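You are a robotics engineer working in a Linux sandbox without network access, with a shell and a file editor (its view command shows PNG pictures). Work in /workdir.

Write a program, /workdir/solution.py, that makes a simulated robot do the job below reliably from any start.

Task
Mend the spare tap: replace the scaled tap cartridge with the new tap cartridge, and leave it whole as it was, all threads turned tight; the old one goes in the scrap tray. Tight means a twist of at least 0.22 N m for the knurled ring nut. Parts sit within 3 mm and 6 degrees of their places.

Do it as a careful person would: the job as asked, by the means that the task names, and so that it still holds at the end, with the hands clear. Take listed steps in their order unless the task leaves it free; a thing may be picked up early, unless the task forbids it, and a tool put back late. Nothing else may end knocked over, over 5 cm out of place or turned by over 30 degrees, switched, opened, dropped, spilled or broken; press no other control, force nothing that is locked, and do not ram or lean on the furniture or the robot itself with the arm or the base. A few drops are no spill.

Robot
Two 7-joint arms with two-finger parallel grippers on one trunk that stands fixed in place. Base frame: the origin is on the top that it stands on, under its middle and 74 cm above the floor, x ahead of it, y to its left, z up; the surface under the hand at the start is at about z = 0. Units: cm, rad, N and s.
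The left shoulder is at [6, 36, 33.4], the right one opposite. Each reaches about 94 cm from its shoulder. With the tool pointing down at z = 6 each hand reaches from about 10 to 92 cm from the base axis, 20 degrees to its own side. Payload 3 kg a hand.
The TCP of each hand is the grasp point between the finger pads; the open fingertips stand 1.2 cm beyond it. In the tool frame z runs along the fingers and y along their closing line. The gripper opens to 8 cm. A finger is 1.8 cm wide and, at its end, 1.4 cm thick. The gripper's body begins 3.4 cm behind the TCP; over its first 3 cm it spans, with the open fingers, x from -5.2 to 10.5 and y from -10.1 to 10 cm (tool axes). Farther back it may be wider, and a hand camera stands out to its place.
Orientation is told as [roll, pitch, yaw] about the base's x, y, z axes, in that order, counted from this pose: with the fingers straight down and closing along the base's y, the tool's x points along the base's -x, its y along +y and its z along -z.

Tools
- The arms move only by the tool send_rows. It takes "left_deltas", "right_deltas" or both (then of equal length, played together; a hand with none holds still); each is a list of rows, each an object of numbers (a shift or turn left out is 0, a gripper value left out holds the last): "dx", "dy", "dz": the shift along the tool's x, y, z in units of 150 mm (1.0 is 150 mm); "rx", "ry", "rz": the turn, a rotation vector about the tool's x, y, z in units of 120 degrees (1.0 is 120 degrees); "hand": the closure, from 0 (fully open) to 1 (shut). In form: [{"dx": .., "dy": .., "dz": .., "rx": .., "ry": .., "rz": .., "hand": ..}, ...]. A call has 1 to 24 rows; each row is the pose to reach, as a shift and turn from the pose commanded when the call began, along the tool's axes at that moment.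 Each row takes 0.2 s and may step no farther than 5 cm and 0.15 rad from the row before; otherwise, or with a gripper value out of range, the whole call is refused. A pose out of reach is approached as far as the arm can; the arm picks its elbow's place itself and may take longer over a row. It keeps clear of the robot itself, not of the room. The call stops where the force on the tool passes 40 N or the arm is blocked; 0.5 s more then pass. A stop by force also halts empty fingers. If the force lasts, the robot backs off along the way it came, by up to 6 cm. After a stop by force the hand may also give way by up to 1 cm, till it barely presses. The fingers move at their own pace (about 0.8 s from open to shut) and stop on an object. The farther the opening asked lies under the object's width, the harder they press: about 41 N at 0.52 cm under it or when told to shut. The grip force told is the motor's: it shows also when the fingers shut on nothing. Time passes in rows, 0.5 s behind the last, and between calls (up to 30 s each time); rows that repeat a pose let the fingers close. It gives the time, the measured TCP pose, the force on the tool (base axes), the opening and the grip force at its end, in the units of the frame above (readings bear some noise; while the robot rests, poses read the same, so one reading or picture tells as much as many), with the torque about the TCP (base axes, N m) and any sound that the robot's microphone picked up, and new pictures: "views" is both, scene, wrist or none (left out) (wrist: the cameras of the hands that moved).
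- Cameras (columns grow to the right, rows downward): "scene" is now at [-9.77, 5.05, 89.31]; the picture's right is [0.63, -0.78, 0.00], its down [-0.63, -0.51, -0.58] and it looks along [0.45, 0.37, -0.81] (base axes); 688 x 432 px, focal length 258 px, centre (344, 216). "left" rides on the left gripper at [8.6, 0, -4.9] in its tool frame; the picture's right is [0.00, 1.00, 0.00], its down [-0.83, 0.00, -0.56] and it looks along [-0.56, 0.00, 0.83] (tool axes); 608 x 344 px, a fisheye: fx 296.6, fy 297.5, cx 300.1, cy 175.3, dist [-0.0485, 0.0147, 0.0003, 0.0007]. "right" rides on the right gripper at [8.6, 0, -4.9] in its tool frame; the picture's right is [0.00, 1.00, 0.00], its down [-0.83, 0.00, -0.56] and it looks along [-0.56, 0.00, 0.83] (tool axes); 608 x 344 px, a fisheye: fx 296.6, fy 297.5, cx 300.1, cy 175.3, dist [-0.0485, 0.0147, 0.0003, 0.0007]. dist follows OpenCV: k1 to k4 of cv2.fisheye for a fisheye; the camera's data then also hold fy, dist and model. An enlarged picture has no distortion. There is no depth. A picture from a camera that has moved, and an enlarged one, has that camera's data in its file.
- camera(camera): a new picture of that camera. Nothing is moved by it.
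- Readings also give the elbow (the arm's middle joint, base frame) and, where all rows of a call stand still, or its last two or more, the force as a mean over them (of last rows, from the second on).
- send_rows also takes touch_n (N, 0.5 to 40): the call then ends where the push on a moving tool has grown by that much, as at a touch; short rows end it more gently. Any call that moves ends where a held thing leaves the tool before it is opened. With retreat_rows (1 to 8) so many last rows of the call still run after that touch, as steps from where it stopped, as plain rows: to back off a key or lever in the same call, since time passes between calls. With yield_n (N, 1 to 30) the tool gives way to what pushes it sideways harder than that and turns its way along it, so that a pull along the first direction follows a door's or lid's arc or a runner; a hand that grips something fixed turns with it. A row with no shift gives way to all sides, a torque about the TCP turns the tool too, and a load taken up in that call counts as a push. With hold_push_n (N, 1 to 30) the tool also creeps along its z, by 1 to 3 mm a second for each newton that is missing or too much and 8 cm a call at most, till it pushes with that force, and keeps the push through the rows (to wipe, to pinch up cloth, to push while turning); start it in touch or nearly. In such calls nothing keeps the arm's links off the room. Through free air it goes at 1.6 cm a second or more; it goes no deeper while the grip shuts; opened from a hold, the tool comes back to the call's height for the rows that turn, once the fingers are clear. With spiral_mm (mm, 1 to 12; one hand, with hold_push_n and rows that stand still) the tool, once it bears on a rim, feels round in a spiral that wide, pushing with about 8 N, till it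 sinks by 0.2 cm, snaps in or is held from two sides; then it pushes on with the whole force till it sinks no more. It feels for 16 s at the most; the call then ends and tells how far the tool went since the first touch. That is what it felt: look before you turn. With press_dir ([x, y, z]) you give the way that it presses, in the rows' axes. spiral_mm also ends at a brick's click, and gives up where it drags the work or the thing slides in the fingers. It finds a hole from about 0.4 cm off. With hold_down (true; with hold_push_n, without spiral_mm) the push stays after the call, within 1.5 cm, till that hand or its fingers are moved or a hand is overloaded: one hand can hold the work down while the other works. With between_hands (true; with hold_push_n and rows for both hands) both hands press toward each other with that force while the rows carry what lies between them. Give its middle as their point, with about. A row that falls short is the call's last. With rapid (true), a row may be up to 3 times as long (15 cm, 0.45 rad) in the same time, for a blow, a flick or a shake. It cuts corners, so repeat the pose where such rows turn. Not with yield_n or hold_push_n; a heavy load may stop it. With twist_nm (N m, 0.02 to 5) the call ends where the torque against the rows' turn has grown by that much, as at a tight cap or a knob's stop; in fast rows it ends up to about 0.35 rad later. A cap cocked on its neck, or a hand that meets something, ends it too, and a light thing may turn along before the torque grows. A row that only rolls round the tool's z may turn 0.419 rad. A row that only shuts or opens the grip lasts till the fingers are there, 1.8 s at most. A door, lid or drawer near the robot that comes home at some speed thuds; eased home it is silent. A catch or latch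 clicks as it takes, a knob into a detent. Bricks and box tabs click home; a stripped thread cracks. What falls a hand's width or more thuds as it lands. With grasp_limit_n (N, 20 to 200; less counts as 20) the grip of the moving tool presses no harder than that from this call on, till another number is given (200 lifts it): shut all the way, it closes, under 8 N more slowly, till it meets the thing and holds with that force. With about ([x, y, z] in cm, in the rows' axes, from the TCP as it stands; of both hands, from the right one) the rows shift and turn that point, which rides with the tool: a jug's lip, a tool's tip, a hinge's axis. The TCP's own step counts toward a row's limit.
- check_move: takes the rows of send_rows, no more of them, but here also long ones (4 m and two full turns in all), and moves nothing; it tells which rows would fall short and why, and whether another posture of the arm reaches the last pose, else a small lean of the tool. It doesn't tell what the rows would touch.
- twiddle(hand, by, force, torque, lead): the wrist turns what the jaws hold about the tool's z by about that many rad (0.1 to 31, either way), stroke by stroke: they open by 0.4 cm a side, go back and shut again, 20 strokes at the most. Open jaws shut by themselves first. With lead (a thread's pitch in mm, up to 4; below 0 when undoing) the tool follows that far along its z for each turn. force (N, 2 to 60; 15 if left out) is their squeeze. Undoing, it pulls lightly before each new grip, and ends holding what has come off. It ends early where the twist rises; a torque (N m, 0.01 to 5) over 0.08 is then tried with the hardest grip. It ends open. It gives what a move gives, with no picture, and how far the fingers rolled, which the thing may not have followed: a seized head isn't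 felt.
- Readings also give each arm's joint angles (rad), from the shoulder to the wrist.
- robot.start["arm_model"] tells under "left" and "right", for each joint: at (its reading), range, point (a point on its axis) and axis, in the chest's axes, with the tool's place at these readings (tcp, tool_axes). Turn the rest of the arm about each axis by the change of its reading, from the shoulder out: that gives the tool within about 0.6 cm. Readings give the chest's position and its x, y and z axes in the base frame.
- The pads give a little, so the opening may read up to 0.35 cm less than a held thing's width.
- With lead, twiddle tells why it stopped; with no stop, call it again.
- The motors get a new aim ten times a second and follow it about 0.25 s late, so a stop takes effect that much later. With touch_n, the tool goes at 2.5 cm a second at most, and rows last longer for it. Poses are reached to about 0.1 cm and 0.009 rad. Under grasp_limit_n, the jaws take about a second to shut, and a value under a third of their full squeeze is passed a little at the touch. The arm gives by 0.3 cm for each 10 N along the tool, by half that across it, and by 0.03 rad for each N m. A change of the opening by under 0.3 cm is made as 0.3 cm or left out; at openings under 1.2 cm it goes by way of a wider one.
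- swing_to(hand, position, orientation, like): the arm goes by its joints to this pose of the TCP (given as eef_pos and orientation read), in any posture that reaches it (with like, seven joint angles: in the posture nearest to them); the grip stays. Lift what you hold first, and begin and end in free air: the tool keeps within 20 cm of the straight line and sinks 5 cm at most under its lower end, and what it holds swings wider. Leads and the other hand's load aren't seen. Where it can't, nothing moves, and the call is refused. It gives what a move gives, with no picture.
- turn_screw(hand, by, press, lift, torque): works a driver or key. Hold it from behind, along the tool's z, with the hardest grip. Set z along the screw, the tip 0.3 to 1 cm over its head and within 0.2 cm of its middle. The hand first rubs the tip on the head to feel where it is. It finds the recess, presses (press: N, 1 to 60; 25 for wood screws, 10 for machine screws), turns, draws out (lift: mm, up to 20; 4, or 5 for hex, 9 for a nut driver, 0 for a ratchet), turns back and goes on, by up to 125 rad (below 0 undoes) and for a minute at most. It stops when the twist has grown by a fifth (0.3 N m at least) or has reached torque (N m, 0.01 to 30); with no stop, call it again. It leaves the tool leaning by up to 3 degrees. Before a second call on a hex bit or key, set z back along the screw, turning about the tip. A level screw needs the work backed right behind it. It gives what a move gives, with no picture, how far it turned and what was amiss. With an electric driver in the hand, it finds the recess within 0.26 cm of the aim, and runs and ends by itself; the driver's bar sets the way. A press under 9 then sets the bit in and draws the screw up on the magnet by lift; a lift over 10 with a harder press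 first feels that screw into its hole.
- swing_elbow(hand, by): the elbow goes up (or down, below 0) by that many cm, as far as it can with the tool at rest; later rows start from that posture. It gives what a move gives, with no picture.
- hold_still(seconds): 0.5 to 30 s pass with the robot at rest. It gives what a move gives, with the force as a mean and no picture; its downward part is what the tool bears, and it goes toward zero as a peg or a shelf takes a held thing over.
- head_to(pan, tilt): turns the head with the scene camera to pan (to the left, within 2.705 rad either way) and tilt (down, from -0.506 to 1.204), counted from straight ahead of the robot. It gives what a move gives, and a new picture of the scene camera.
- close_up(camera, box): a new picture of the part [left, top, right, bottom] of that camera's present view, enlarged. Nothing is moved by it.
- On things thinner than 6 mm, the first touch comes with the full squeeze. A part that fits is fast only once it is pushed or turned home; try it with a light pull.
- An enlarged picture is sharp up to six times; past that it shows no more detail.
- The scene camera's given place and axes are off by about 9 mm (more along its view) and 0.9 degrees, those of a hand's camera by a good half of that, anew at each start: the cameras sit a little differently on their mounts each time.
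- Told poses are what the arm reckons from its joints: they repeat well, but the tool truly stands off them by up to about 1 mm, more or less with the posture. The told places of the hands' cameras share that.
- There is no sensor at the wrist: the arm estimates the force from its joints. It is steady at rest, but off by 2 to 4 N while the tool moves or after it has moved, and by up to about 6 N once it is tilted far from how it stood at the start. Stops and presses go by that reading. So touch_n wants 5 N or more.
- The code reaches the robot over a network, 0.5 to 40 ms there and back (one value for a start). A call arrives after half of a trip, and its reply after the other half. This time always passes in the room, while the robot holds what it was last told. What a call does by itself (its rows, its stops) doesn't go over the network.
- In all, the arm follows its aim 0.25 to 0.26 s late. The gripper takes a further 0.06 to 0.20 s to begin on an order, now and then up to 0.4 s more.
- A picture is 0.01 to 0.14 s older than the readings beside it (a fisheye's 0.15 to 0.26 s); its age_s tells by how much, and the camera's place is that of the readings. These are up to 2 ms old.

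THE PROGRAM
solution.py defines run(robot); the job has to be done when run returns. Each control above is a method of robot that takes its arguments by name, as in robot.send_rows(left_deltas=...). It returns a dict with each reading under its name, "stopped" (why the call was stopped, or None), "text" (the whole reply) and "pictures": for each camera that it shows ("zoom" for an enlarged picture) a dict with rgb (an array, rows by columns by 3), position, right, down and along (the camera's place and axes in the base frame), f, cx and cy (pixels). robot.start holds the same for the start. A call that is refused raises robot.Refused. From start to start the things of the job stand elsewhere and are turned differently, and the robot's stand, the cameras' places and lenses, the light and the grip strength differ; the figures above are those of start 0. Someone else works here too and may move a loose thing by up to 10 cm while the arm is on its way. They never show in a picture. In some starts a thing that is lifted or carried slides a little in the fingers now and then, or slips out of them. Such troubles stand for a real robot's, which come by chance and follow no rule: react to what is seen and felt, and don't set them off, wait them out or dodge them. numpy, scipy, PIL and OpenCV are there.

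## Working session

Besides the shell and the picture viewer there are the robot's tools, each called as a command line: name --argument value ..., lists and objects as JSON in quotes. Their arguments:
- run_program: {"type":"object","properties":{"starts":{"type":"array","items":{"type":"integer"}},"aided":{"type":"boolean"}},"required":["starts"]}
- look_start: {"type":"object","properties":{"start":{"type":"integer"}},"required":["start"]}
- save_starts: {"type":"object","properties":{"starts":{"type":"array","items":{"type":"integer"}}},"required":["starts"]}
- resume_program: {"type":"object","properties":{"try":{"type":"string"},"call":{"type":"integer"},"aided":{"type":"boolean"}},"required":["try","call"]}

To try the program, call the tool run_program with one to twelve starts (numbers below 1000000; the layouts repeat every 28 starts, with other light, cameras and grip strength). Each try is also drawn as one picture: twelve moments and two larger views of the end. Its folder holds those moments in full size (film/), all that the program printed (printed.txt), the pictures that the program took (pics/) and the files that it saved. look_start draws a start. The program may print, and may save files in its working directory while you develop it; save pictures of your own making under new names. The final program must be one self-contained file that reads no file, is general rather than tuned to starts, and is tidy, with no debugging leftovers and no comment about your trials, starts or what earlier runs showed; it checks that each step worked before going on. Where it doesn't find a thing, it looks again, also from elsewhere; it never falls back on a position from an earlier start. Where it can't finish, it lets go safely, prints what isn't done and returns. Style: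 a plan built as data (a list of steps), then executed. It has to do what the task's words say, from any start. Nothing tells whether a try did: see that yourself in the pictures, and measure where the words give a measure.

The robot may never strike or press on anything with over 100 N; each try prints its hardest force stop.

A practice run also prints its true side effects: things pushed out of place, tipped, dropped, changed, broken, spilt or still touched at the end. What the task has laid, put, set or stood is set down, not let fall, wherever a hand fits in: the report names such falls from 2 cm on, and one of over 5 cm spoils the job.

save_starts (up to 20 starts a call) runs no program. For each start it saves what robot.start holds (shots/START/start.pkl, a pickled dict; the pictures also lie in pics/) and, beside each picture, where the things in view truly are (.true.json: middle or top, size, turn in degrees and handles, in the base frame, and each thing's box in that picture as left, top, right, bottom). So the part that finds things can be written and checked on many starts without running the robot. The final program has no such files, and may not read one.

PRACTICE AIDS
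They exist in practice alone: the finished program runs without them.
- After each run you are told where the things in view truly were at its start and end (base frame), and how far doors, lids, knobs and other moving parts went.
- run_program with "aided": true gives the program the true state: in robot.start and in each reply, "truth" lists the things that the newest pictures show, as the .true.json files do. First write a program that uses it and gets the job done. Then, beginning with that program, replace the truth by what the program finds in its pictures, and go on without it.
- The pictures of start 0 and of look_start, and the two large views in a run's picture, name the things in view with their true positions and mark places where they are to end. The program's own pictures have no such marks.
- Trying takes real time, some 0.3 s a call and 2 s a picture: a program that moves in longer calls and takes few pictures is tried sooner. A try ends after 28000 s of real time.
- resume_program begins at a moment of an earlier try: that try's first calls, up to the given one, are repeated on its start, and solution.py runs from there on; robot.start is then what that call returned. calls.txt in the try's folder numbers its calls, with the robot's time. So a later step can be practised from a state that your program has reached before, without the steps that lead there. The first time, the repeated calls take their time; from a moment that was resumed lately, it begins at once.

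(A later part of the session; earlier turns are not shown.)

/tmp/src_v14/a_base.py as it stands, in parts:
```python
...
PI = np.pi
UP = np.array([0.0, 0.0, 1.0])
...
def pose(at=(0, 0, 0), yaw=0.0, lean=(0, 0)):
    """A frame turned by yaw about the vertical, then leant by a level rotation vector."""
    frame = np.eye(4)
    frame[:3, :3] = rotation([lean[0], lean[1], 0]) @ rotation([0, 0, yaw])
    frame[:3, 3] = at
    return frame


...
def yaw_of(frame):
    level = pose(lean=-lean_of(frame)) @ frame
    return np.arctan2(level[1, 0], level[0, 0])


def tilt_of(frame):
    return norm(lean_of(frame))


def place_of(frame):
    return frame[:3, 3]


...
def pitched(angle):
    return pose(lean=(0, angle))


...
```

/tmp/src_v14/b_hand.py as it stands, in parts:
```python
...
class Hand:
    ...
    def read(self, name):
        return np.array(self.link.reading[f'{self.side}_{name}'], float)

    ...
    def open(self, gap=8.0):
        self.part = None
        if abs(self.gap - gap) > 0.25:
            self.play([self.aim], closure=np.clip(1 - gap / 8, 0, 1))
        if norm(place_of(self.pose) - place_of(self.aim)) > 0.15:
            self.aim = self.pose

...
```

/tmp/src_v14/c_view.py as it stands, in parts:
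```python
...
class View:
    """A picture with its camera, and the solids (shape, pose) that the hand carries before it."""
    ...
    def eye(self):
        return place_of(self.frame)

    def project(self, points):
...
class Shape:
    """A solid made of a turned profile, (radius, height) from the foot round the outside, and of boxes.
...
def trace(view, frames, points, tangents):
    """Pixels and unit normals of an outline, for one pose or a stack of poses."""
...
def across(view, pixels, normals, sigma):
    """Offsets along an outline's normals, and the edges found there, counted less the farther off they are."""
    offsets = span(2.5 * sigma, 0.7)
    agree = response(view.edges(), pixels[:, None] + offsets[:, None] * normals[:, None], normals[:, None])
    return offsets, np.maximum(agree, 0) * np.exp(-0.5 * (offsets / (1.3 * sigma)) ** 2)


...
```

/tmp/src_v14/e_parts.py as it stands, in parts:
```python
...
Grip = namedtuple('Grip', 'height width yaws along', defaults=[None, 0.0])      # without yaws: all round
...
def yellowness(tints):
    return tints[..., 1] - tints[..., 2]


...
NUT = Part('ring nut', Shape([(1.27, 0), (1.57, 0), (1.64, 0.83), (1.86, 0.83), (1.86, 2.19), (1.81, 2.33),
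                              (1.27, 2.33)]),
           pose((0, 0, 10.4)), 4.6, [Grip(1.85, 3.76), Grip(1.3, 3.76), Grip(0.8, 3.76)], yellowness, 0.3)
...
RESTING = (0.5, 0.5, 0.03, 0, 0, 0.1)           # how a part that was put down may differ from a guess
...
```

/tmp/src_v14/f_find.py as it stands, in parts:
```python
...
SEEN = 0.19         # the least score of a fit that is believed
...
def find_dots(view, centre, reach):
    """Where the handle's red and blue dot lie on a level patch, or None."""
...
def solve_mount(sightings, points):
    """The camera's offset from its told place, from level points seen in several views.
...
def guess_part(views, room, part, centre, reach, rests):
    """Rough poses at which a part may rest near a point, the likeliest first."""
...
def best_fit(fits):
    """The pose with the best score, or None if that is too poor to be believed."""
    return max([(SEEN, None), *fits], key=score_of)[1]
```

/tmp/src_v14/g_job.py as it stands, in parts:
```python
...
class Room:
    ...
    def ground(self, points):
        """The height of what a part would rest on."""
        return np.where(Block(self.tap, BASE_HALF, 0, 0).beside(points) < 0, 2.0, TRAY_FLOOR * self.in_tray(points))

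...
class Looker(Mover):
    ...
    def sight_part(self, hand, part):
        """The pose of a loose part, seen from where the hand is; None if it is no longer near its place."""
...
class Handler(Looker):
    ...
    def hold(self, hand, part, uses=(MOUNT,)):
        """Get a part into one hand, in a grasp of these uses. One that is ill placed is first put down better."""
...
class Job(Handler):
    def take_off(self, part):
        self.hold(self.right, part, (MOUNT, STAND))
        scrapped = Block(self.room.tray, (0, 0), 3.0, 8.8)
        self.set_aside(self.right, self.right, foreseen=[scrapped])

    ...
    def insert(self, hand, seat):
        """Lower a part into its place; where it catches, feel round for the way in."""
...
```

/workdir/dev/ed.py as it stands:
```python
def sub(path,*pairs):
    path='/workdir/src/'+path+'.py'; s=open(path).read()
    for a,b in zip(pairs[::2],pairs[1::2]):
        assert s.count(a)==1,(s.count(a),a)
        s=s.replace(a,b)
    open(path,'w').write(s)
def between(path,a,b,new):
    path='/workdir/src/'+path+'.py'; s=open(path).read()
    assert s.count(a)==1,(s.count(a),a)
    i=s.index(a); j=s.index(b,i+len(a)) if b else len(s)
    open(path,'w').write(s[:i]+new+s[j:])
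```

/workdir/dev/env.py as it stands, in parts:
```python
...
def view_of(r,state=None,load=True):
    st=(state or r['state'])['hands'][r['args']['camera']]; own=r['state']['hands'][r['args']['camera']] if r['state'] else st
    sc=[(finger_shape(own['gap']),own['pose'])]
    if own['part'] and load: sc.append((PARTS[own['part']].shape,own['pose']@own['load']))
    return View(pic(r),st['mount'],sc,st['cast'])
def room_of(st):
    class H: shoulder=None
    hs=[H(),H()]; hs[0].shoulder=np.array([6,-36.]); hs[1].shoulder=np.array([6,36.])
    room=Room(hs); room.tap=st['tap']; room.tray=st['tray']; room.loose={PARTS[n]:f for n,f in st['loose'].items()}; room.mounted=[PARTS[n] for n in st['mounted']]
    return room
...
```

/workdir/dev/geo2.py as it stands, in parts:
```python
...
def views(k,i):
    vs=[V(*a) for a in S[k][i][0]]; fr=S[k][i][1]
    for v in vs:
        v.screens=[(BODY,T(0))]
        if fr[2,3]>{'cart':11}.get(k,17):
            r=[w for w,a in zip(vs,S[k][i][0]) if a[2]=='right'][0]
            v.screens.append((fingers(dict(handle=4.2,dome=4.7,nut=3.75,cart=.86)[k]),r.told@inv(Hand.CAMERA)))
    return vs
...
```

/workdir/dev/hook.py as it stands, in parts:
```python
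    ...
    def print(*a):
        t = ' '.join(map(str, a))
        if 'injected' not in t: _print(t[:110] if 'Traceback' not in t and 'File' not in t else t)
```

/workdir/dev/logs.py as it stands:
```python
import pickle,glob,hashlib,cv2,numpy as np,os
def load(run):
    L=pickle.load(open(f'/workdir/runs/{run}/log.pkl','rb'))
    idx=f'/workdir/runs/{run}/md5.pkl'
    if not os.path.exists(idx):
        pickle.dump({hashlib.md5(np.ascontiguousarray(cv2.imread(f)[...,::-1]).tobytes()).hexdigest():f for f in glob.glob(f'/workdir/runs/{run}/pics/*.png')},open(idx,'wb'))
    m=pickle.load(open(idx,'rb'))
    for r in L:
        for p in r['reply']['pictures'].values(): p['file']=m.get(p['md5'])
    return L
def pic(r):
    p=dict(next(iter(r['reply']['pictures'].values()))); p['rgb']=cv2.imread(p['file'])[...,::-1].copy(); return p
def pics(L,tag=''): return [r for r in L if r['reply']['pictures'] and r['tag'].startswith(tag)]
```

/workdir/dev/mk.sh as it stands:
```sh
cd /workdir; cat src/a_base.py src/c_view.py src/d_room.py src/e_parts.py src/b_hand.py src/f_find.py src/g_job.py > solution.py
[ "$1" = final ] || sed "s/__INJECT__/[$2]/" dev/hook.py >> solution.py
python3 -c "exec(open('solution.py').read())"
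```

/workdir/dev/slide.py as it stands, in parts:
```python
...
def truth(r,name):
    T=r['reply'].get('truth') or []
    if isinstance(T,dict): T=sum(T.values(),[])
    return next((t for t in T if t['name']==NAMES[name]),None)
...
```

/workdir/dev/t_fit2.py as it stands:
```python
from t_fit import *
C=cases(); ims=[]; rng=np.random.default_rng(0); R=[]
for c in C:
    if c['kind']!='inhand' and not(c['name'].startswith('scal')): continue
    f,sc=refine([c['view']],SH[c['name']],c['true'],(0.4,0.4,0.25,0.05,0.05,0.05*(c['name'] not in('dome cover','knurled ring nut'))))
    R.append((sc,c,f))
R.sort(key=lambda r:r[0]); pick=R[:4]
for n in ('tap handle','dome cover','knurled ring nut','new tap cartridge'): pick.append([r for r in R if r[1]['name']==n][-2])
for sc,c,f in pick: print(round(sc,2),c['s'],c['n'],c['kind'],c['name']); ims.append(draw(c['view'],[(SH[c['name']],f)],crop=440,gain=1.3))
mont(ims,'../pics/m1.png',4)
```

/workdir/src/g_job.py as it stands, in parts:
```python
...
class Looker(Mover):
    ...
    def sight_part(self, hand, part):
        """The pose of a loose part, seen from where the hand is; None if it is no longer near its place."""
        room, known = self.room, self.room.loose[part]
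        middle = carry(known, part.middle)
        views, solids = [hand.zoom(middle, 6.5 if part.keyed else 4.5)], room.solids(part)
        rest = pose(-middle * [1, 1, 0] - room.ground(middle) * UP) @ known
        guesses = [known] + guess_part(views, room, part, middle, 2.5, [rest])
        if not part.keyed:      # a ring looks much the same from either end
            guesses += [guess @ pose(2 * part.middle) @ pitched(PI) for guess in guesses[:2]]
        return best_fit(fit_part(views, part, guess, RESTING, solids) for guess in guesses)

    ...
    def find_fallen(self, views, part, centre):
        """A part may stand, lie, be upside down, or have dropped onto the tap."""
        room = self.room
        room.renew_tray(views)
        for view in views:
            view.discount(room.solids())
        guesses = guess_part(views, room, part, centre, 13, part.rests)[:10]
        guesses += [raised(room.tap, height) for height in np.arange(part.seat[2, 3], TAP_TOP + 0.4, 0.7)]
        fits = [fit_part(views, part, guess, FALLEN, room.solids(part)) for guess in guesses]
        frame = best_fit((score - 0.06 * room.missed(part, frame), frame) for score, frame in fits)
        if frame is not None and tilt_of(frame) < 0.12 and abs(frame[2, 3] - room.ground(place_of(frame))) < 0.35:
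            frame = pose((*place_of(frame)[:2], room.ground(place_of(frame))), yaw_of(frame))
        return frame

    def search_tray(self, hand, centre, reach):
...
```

```bash
cd /workdir; python - <<'E'
import sys; sys.path.insert(0,'dev')
from ed import sub
sub('e_parts', '''    overturn: float = 0.1   # how far past lying on its side it may be let go, and still fall on that side
''', '''    overturn: float = 0.1   # how far past lying on its side it may be let go, and still fall on that side
    smooth: tuple = ()      # radii at which its top is smooth, but its other end is not
''')
sub('e_parts', '''Grip(0.8, 3.76)], yellowness, 0.3)
''', '''Grip(0.8, 3.76)], yellowness, 0.3,
           (1.4, 1.45, 1.5, 1.55, 1.6, 1.65))
''')
sub('f_find', '''def fit_part(views''', '''def wrong_end(view, part, frame):
    """How much speaks against an upright pose: rings that show where the part's top should be smooth."""
    rings = [Shape(rings=[(part.height * UP, radius)]).creases for radius in part.smooth if tilt_of(frame) < 0.3]
    found = [across(view, *trace(view, frame, *ring), 1.0)[1].max(1).mean() for ring in rings]
    return 1.5 * (max([0.08, *found]) - 0.08)


def fit_part(views''')
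sub('g_job', '''        return best_fit(fit_part(views, part, guess, RESTING, solids) for guess in guesses)
''', '''        fits = [fit_part(views, part, guess, RESTING, solids) for guess in guesses]
        fits = [(score - wrong_end(views[0], part, frame), frame) for score, frame in fits if score > SEEN]
        return max(fits, key=score_of, default=(0, None))[1]
''')
sub('g_job', '''        room, hand = self.room, self.right
        self.hold(hand, part)
''', '''        room, hand = self.room, self.right
        if part is NUT and part in room.mounted:        # it has not gone home, and may be the wrong way up
            self.take_off(part)
        self.hold(hand, part)
''')
sub('b_hand', 'PATIENCE = 1800', 'PATIENCE = 1300')
E
cat > dev/t_flip2.py <<'E'
exec(open('/workdir/dev/env.py').read())
from slide import truth
import glob,os,json,multiprocessing as mp
from PIL import Image
cv2.setNumThreads(1)
class H:
    def __init__(s,v): s.v=v
    def zoom(s,*a): return s.v
def decide(room,v):
    job=Job.__new__(Job); job.room=room; log=[]
    we=globals()['wrong_end']; fp=globals()['fit_part']
    def spy(*a):
        r=fp(*a); log.append(r); return r
    globals()['fit_part']=spy
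    f=job.sight_part(H(v),NUT); globals()['fit_part']=fp
    up=max([(s,s-we(v,NUT,g)) for s,g in log if tilt_of(g)<0.3],key=lambda x:x[1],default=(0,0)); dn=max([s for s,g in log if tilt_of(g)>2.8],default=0)
    return None if f is None else tilt_of(f)>2,up[0],up[1],dn
def rd(n,mount=np.eye(4)):
    f=f'/workdir/runs/046_start150/pics/{n:03d}_zoom'; j=json.load(open(f+'.json')); j['rgb']=np.array(Image.open(f+'.png').convert('RGB')); return View(j,mount)
top=np.array([35.5,25.5,16.0]); S=[]
for n in(28,32,36,39,43):
    v=rd(n); d=find_dots(v,top,3)
    if d is not None: S.append((v,v.project(d))); dots=d
MOUNT150,dots,mis=solve_mount(S,dots); print('mount',len(S),mis)
def own(a):
    n,k=a; v=rd(n,MOUNT150); y=yellowness(v.shade)>0.7
    _,lab,st,ce=cv2.connectedComponentsWithStats(np.uint8(y)); b=st[1+st[1:,4].argmax()]; c=b[:2]+b[2:4]/2
    ray=v.frame[:3,:3]@np.r_[(c-v.centre)/v.focal,1]; mid=v.eye+ray*(1.165-v.eye[2])/ray[2]
    room=room_of(dict(tap=pose((35.5,25.5,0),PI/2),tray=None,loose={'ring nut':pose(mid*[1,1,0])@NUT.rests[k]},mounted=[]))
    return ('150',n,n>400,*decide(room,v))
def logged(a):
    run,n,fl=a; r=LOGS[run][n-1]; return (run,n,fl,*decide(room_of(r['state']),view_of(r)))
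jobs=[];LOGS={}
for p in sorted(glob.glob('/workdir/runs/04[0-3]*')+glob.glob('/workdir/runs/03[4-8]*')):
    run=os.path.basename(p)
    if not os.path.exists(p+'/log.pkl'): continue
    L=load(run)
    for r in L:
        last=r['tag'].split('/')[-1]
        if r['name']=='close_up' and last.startswith('sight_part') and 'ring nut' in last:
            t=truth(r,'ring nut')
            if t and (t['tilt']<4 or t['tilt']>176) and t['centre'][2]<2: jobs.append((run,r['n'],t['tilt']>90)); LOGS[run]=L
jobs=[j for j in jobs if j[2]]+[j for j in jobs if not j[2]][::2]
with mp.Pool(2) as p:
    res=p.map(own,[(n,0) for n in(371,376,410,415,419,444,460,465,470,475,478,488,494,499,503)])+p.map(logged,jobs,4)
for fl in(False,True):
    R=[r for r in res if r[2]==fl]; print('flipped',fl,len(R),'right',sum(r[3]==fl for r in R),'none',sum(r[3] is None for r in R),'old right',sum((r[6]>r[4])==fl for r in R if r[3] is not None))
    for r in sorted(R,key=lambda r:(r[6]-r[5])*(1 if fl else -1))[:9]: print('  ',r[:4],np.round(r[4:],2))
for r in res[:15]: print(r[:4],np.round(r[4:],2))
E
time timeout 240 python dev/t_flip2.py
```

```text
mount 5 0.004605366051252582
flipped False 126 right 123 none 3 old right 123
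   ('034_start24', 1319, False, None) [0.02 0.02 0.02]
   ('034_start73', 1070, False, np.False_) [0 0 0]
   ('037_start103', 218, False, None) [0.07 0.07 0.06]
   ('037_start107', 271, False, None) [0.08 0.08 0.02]
   ('035_start92', 516, False, np.False_) [0.4  0.4  0.32]
   ('035_start86', 424, False, np.False_) [0.43 0.35 0.25]
   ('037_start107', 373, False, np.False_) [0.36 0.36 0.25]
   ('037_start107', 762, False, np.False_) [0.34 0.34 0.22]
   ('037_start107', 549, False, np.False_) [0.37 0.37 0.24]
flipped True 44 right 44 none 0 old right 40
   ('034_start64', 934, True, np.True_) [0.29 0.11 0.21]
   ('034_start64', 886, True, np.True_) [0.15 0.11 0.22]
   ('043_start133', 566, True, np.True_) [0.46 0.22 0.36]
   ('034_start26', 2571, True, np.True_) [0.1  0.1  0.26]
   ('034_start26', 2500, True, np.True_) [0.11 0.11 0.27]
   ('034_start26', 2566, True, np.True_) [0.11 0.11 0.29]
   ('150', 503, True, np.True_) [0.11 0.11 0.3 ]
   ('034_start64', 938, True, np.True_) [0.09 0.09 0.28]
   ('150', 460, True, np.True_) [0.28 0.12 0.31]
('150', 371, False, np.False_) [0.42 0.42 0.19]
('150', 376, False, np.False_) [0.36 0.36 0.21]
('150', 410, True, np.True_) [0.07 0.07 0.3 ]
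('150', 415, True, np.True_) [0.06 0.06 0.32]
('150', 419, True, np.True_) [0.07 0.07 0.34]
('150', 444, True, np.True_) [0.05 0.05 0.34]
('150', 460, True, np.True_) [0.28 0.12 0.31]
('150', 465, True, np.True_) [0.04 0.04 0.35]
('150', 470, True, np.True_) [0.08 0.07 0.28]
('150', 475, True, np.True_) [0.25 0.05 0.29]
('150', 478, True, np.True_) [0.08 0.08 0.31]
('150', 488, True, np.True_) [0.03 0.03 0.34]
('150', 494, True, np.True_) [0.04 0.04 0.36]
('150', 499, True, np.True_) [0.04 0.04 0.34]
('150', 503, True, np.True_) [0.11 0.11 0.3 ]
real	0m56.283s
user	1m32.362s
sys	0m2.620s
```

```bash
cd /workdir; python - <<'E'
s=open('dev/t_flip2.py').read()
s=s[:s.index('def logged(a)')]
s=s.replace("n,k=a; v=rd","n,k,dx,dy,dz=a; v=rd").replace("pose(mid*[1,1,0])@NUT.rests[k]","pose(mid*[1,1,0]+[dx,dy,dz])@NUT.rests[k]").replace("return ('150',n,n>400,","return ((k,round(dx,2),round(dy,2),round(dz,2)),n,n>400,")
s+='''
rng=np.random.default_rng(0)
A=[(n,k,*rng.uniform(-.5,.5,2),dz) for n in(371,376,410,415,419,470,475,478,499,503) for k,dz in((0,0),(0,0),(0,0),(0,0),(-1,0),(-1,0),(-1,0.25),(-1,-0.25),(0,0.3))]
with mp.Pool(2) as p: res=p.map(own,A,4)
print('n',len(res),'new wrong',sum(r[3]!=r[2] for r in res),'old wrong',sum((r[6]>r[4])!=r[2] or max(r[4],r[6])<SEEN for r in res))
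for r in res:
    if r[3]!=r[2] or (r[6]>r[4])!=r[2]: print(r[:4],np.round(r[4:],2))
'''
open('dev/t_flip3.py','w').write(s)
E
time timeout 240 python dev/t_flip3.py
```

```text
mount 5 0.004605366051252582
n 90 new wrong 2 old wrong 0
((-1, np.float64(0.19), np.float64(-0.11), 0.25), 376, False, np.True_) [0.27 0.01 0.2 ]
((0, np.float64(0.03), np.float64(-0.19), 0.3), 376, False, np.True_) [0.3  0.18 0.21]
real	0m19.585s
user	0m36.899s
sys	0m0.825s
```

```bash
cd /workdir; python - <<'E'
import sys; sys.path.insert(0,'dev')
from ed import sub
sub('g_job', '''        guesses = [known] + guess_part(views, room, part, middle, 2.5, [rest])
        if not part.keyed:      # a ring looks much the same from either end
            guesses += [guess @ pose(2 * part.middle) @ pitched(PI) for guess in guesses[:2]]
''', '''        guesses = [known] + guess_part(views, room, part, middle, 2.5, [rest])
        if not part.keyed:      # a ring looks much the same from either end
            guesses += [guess @ pose(2 * part.middle) @ pitched(PI) for guess in guesses[:2]]
''')
sub('g_job', '''        if frame is not None and tilt_of(frame) < 0.12 and abs(frame[2, 3] - room.ground(place_of(frame))) < 0.35:
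            frame = pose((*place_of(frame)[:2], room.ground(place_of(frame))), yaw_of(frame))
        return frame
''', '''        for rest in (part.rests[0], part.rests[-1]) if frame is not None else ():
            off = frame @ inv(rest)
            if tilt_of(off) < 0.12 and abs(off[2, 3] - room.ground(place_of(off))) < 0.35:
                return pose((*place_of(off)[:2], room.ground(place_of(off))), yaw_of(off)) @ rest
        return frame
''')
for f in ('dev/t_flip2.py','dev/t_flip3.py'):
    s=open(f).read().replace("tilt_of(f)>2,up[0],up[1],dn","tilt_of(f)>2,max([s for s,g in log if tilt_of(g)<0.3],default=0),up[1],dn").replace("(-1,0.25),(-1,-0.25),(0,0.3)","(-1,0.0),(-1,-0.08),(0,0.08)")
    open(f,'w').write(s)
E
grep -n "rests" src/*.py; timeout 240 python dev/t_flip3.py | cut -c1-130
```

```text
src/e_parts.py:30:        self.rests = [pose()] + [pose((0, 0, self.radius), yaw) @ lying for yaw in np.arange(16) * PI / 8]
src/e_parts.py:32:            self.rests.append(pose((0, 0, length)) @ pitched(PI))
src/f_find.py:184:def guess_part(views, room, part, centre, reach, rests):
src/f_find.py:193:    guesses = [(score, pose(place) @ rest) for rest in rests for score, place
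src/g_job.py:206:        guesses = guess_part(views[::2], room, NEW, place_of(room.tap), 36, NEW.rests[:1])
src/g_job.py:345:        guesses = guess_part(views, room, part, centre, 13, part.rests)[:10]
src/g_job.py:349:        for rest in (part.rests[0], part.rests[-1]) if frame is not None else ():
mount 5 0.004605366051252582
n 90 new wrong 0 old wrong 0
```

```bash
cd /workdir; python - <<'E'
import sys; sys.path.insert(0,'dev')
from ed import sub
sub('g_job', '''        for rest in (part.rests[0], part.rests[-1]) if frame is not None else ():
            off = frame @ inv(rest)
            if tilt_of(off) < 0.12 and abs(off[2, 3] - room.ground(place_of(off))) < 0.35:
                return pose((*place_of(off)[:2], room.ground(place_of(off))), yaw_of(off)) @ rest
        return frame
''','''        if frame is not None and tilt_of(frame) < 0.12 and abs(frame[2, 3] - room.ground(place_of(frame))) < 0.35:
            frame = pose((*place_of(frame)[:2], room.ground(place_of(frame))), yaw_of(frame))
        return frame
''')
s=open('dev/t_flip3.py').read()
s=s.replace("pose(mid*[1,1,0]+[dx,dy,dz])@NUT.rests[k]","pose(mid+[dx,dy,dz],0,np.random.default_rng(int(abs(dx)*1e6)).uniform(-.12,.12,2))@pose(-NUT.middle)@NUT.rests[k]")
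s=s.replace("((0,0),(0,0),(0,0),(0,0),(-1,0),(-1,0),(-1,0.0),(-1,-0.08),(0,0.08))","((0,0.4),(0,-0.4),(-1,0.2),(-1,-0.2),(-1,0.4),(-1,-0.4))")
s=s.replace("if r[3]!=r[2] or (r[6]>r[4])!=r[2]: print","if r[3]!=r[2]: print")
open('dev/t_flip3.py','w').write(s)
E
echo before; timeout 100 python dev/t_flip3.py | cut -c1-130 | head -8
python - <<'E'
import sys; sys.path.insert(0,'/workdir/dev')
from ed import sub
sub('g_job', '''for guess in guesses[:2]]
''', '''for guess in guesses[:2]]
            for end in (part.rests[0], part.rests[-1]):
                guesses += guess_part(views, room, part, middle, 2.5, [end])[:2]
''')
E
echo after; timeout 100 python dev/t_flip3.py | cut -c1-130
```

```text
before
mount 5 0.004605366051252582
n 60 new wrong 2 old wrong 15
((-1, np.float64(0.32), np.float64(-0.5), -0.4), 371, False, np.True_) [0.25 0.06 0.2 ]
((0, np.float64(0.23), np.float64(-0.32), -0.4), 376, False, np.True_) [0.26 0.17 0.22]
after
mount 5 0.004605366051252582
n 60 new wrong 0 old wrong 8
```

```bash
cd /workdir; sed -i 's/\[::2\]/[::4]/' dev/t_flip2.py; timeout 100 python dev/t_flip2.py | grep -A4 "^flipped"; sed "s/'ring nut' in last/'dome cover' in last/; s/truth(r,'ring nut')/truth(r,'dome cover')/; s/job.sight_part(H(v),NUT)/job.sight_part(H(v),DOME)/; s/we(v,NUT,g)/0/; s/res=p.map(own,\[.*\])+p.map/res=p.map/" dev/t_flip2.py > dev/t_flip4.py; timeout 100 python dev/t_flip4.py | grep -A4 "^flipped"; sh dev/mk.sh final; python dev/lint.py; diff /tmp/final_v14.py solution.py
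```

```text
flipped False 64 right 62 none 2 old right 62
   ('037_start103', 218, False, None) [0.07 0.07 0.06]
   ('037_start107', 271, False, None) [0.08 0.08 0.04]
   ('035_start86', 424, False, np.False_) [0.43 0.35 0.25]
   ('035_start104', 155, False, np.False_) [0.33 0.33 0.19]
--
flipped True 44 right 44 none 0 old right 39
   ('034_start64', 934, True, np.True_) [0.29 0.11 0.21]
   ('034_start64', 886, True, np.True_) [0.15 0.11 0.23]
   ('043_start133', 566, True, np.True_) [0.46 0.22 0.36]
   ('034_start26', 2500, True, np.True_) [0.28 0.11 0.27]
flipped False 48 right 48 none 0 old right 48
   ('038_start117', 354, False, np.False_) [0.36 0.36 0.15]
   ('034_start64', 754, False, np.False_) [0.46 0.46 0.19]
   ('035_start104', 284, False, np.False_) [0.43 0.43 0.16]
   ('038_start114', 105, False, np.False_) [0.45 0.45 0.16]
--
flipped True 20 right 20 none 0 old right 20
   ('034_start76', 364, True, np.True_) [0.22 0.22 0.35]
   ('034_start76', 360, True, np.True_) [0.21 0.21 0.39]
   ('034_start22', 659, True, np.True_) [0.25 0.25 0.43]
   ('034_start22', 663, True, np.True_) [0.24 0.24 0.42]
unused __post_init__
1978 lines
493a494
>     smooth: tuple = ()      # radii at which its top is smooth, but its other end is not
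596c597,598
<            pose((0, 0, 10.4)), 4.6, [Grip(1.85, 3.76), Grip(1.3, 3.76), Grip(0.8, 3.76)], yellowness, 0.3)
---
>            pose((0, 0, 10.4)), 4.6, [Grip(1.85, 3.76), Grip(1.3, 3.76), Grip(0.8, 3.76)], yellowness, 0.3,
>            (1.4, 1.45, 1.5, 1.55, 1.6, 1.65))
626c628
<     PATIENCE = 1800     # calls, after which the job is given up
---
>     PATIENCE = 1300     # calls, after which the job is given up
1033a1036,1042
> def wrong_end(view, part, frame):
>     """How much speaks against an upright pose: rings that show where the part's top should be smooth."""
>     rings = [Shape(rings=[(part.height * UP, radius)]).creases for radius in part.smooth if tilt_of(frame) < 0.3]
>     found = [across(view, *trace(view, frame, *ring), 1.0)[1].max(1).mean() for ring in rings]
>     return 1.5 * (max([0.08, *found]) - 0.08)
> 
> 
1373c1382,1386
<         return best_fit(fit_part(views, part, guess, RESTING, solids) for guess in guesses)
---
>             for end in (part.rests[0], part.rests[-1]):
>                 guesses += guess_part(views, room, part, middle, 2.5, [end])[:2]
>         fits = [fit_part(views, part, guess, RESTING, solids) for guess in guesses]
>         fits = [(score - wrong_end(views[0], part, frame), frame) for score, frame in fits if score > SEEN]
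>         return max(fits, key=score_of, default=(0, None))[1]
1811a1825,1826
>         if part is NUT and part in room.mounted:        # it has not gone home, and may be the wrong way up
>             self.take_off(part)
```

```bash
cd /workdir; cp solution.py /tmp/final_v15.py; cp -r src /tmp/src_v15; awk 'length>120' solution.py | wc -l
```

```text
0
```

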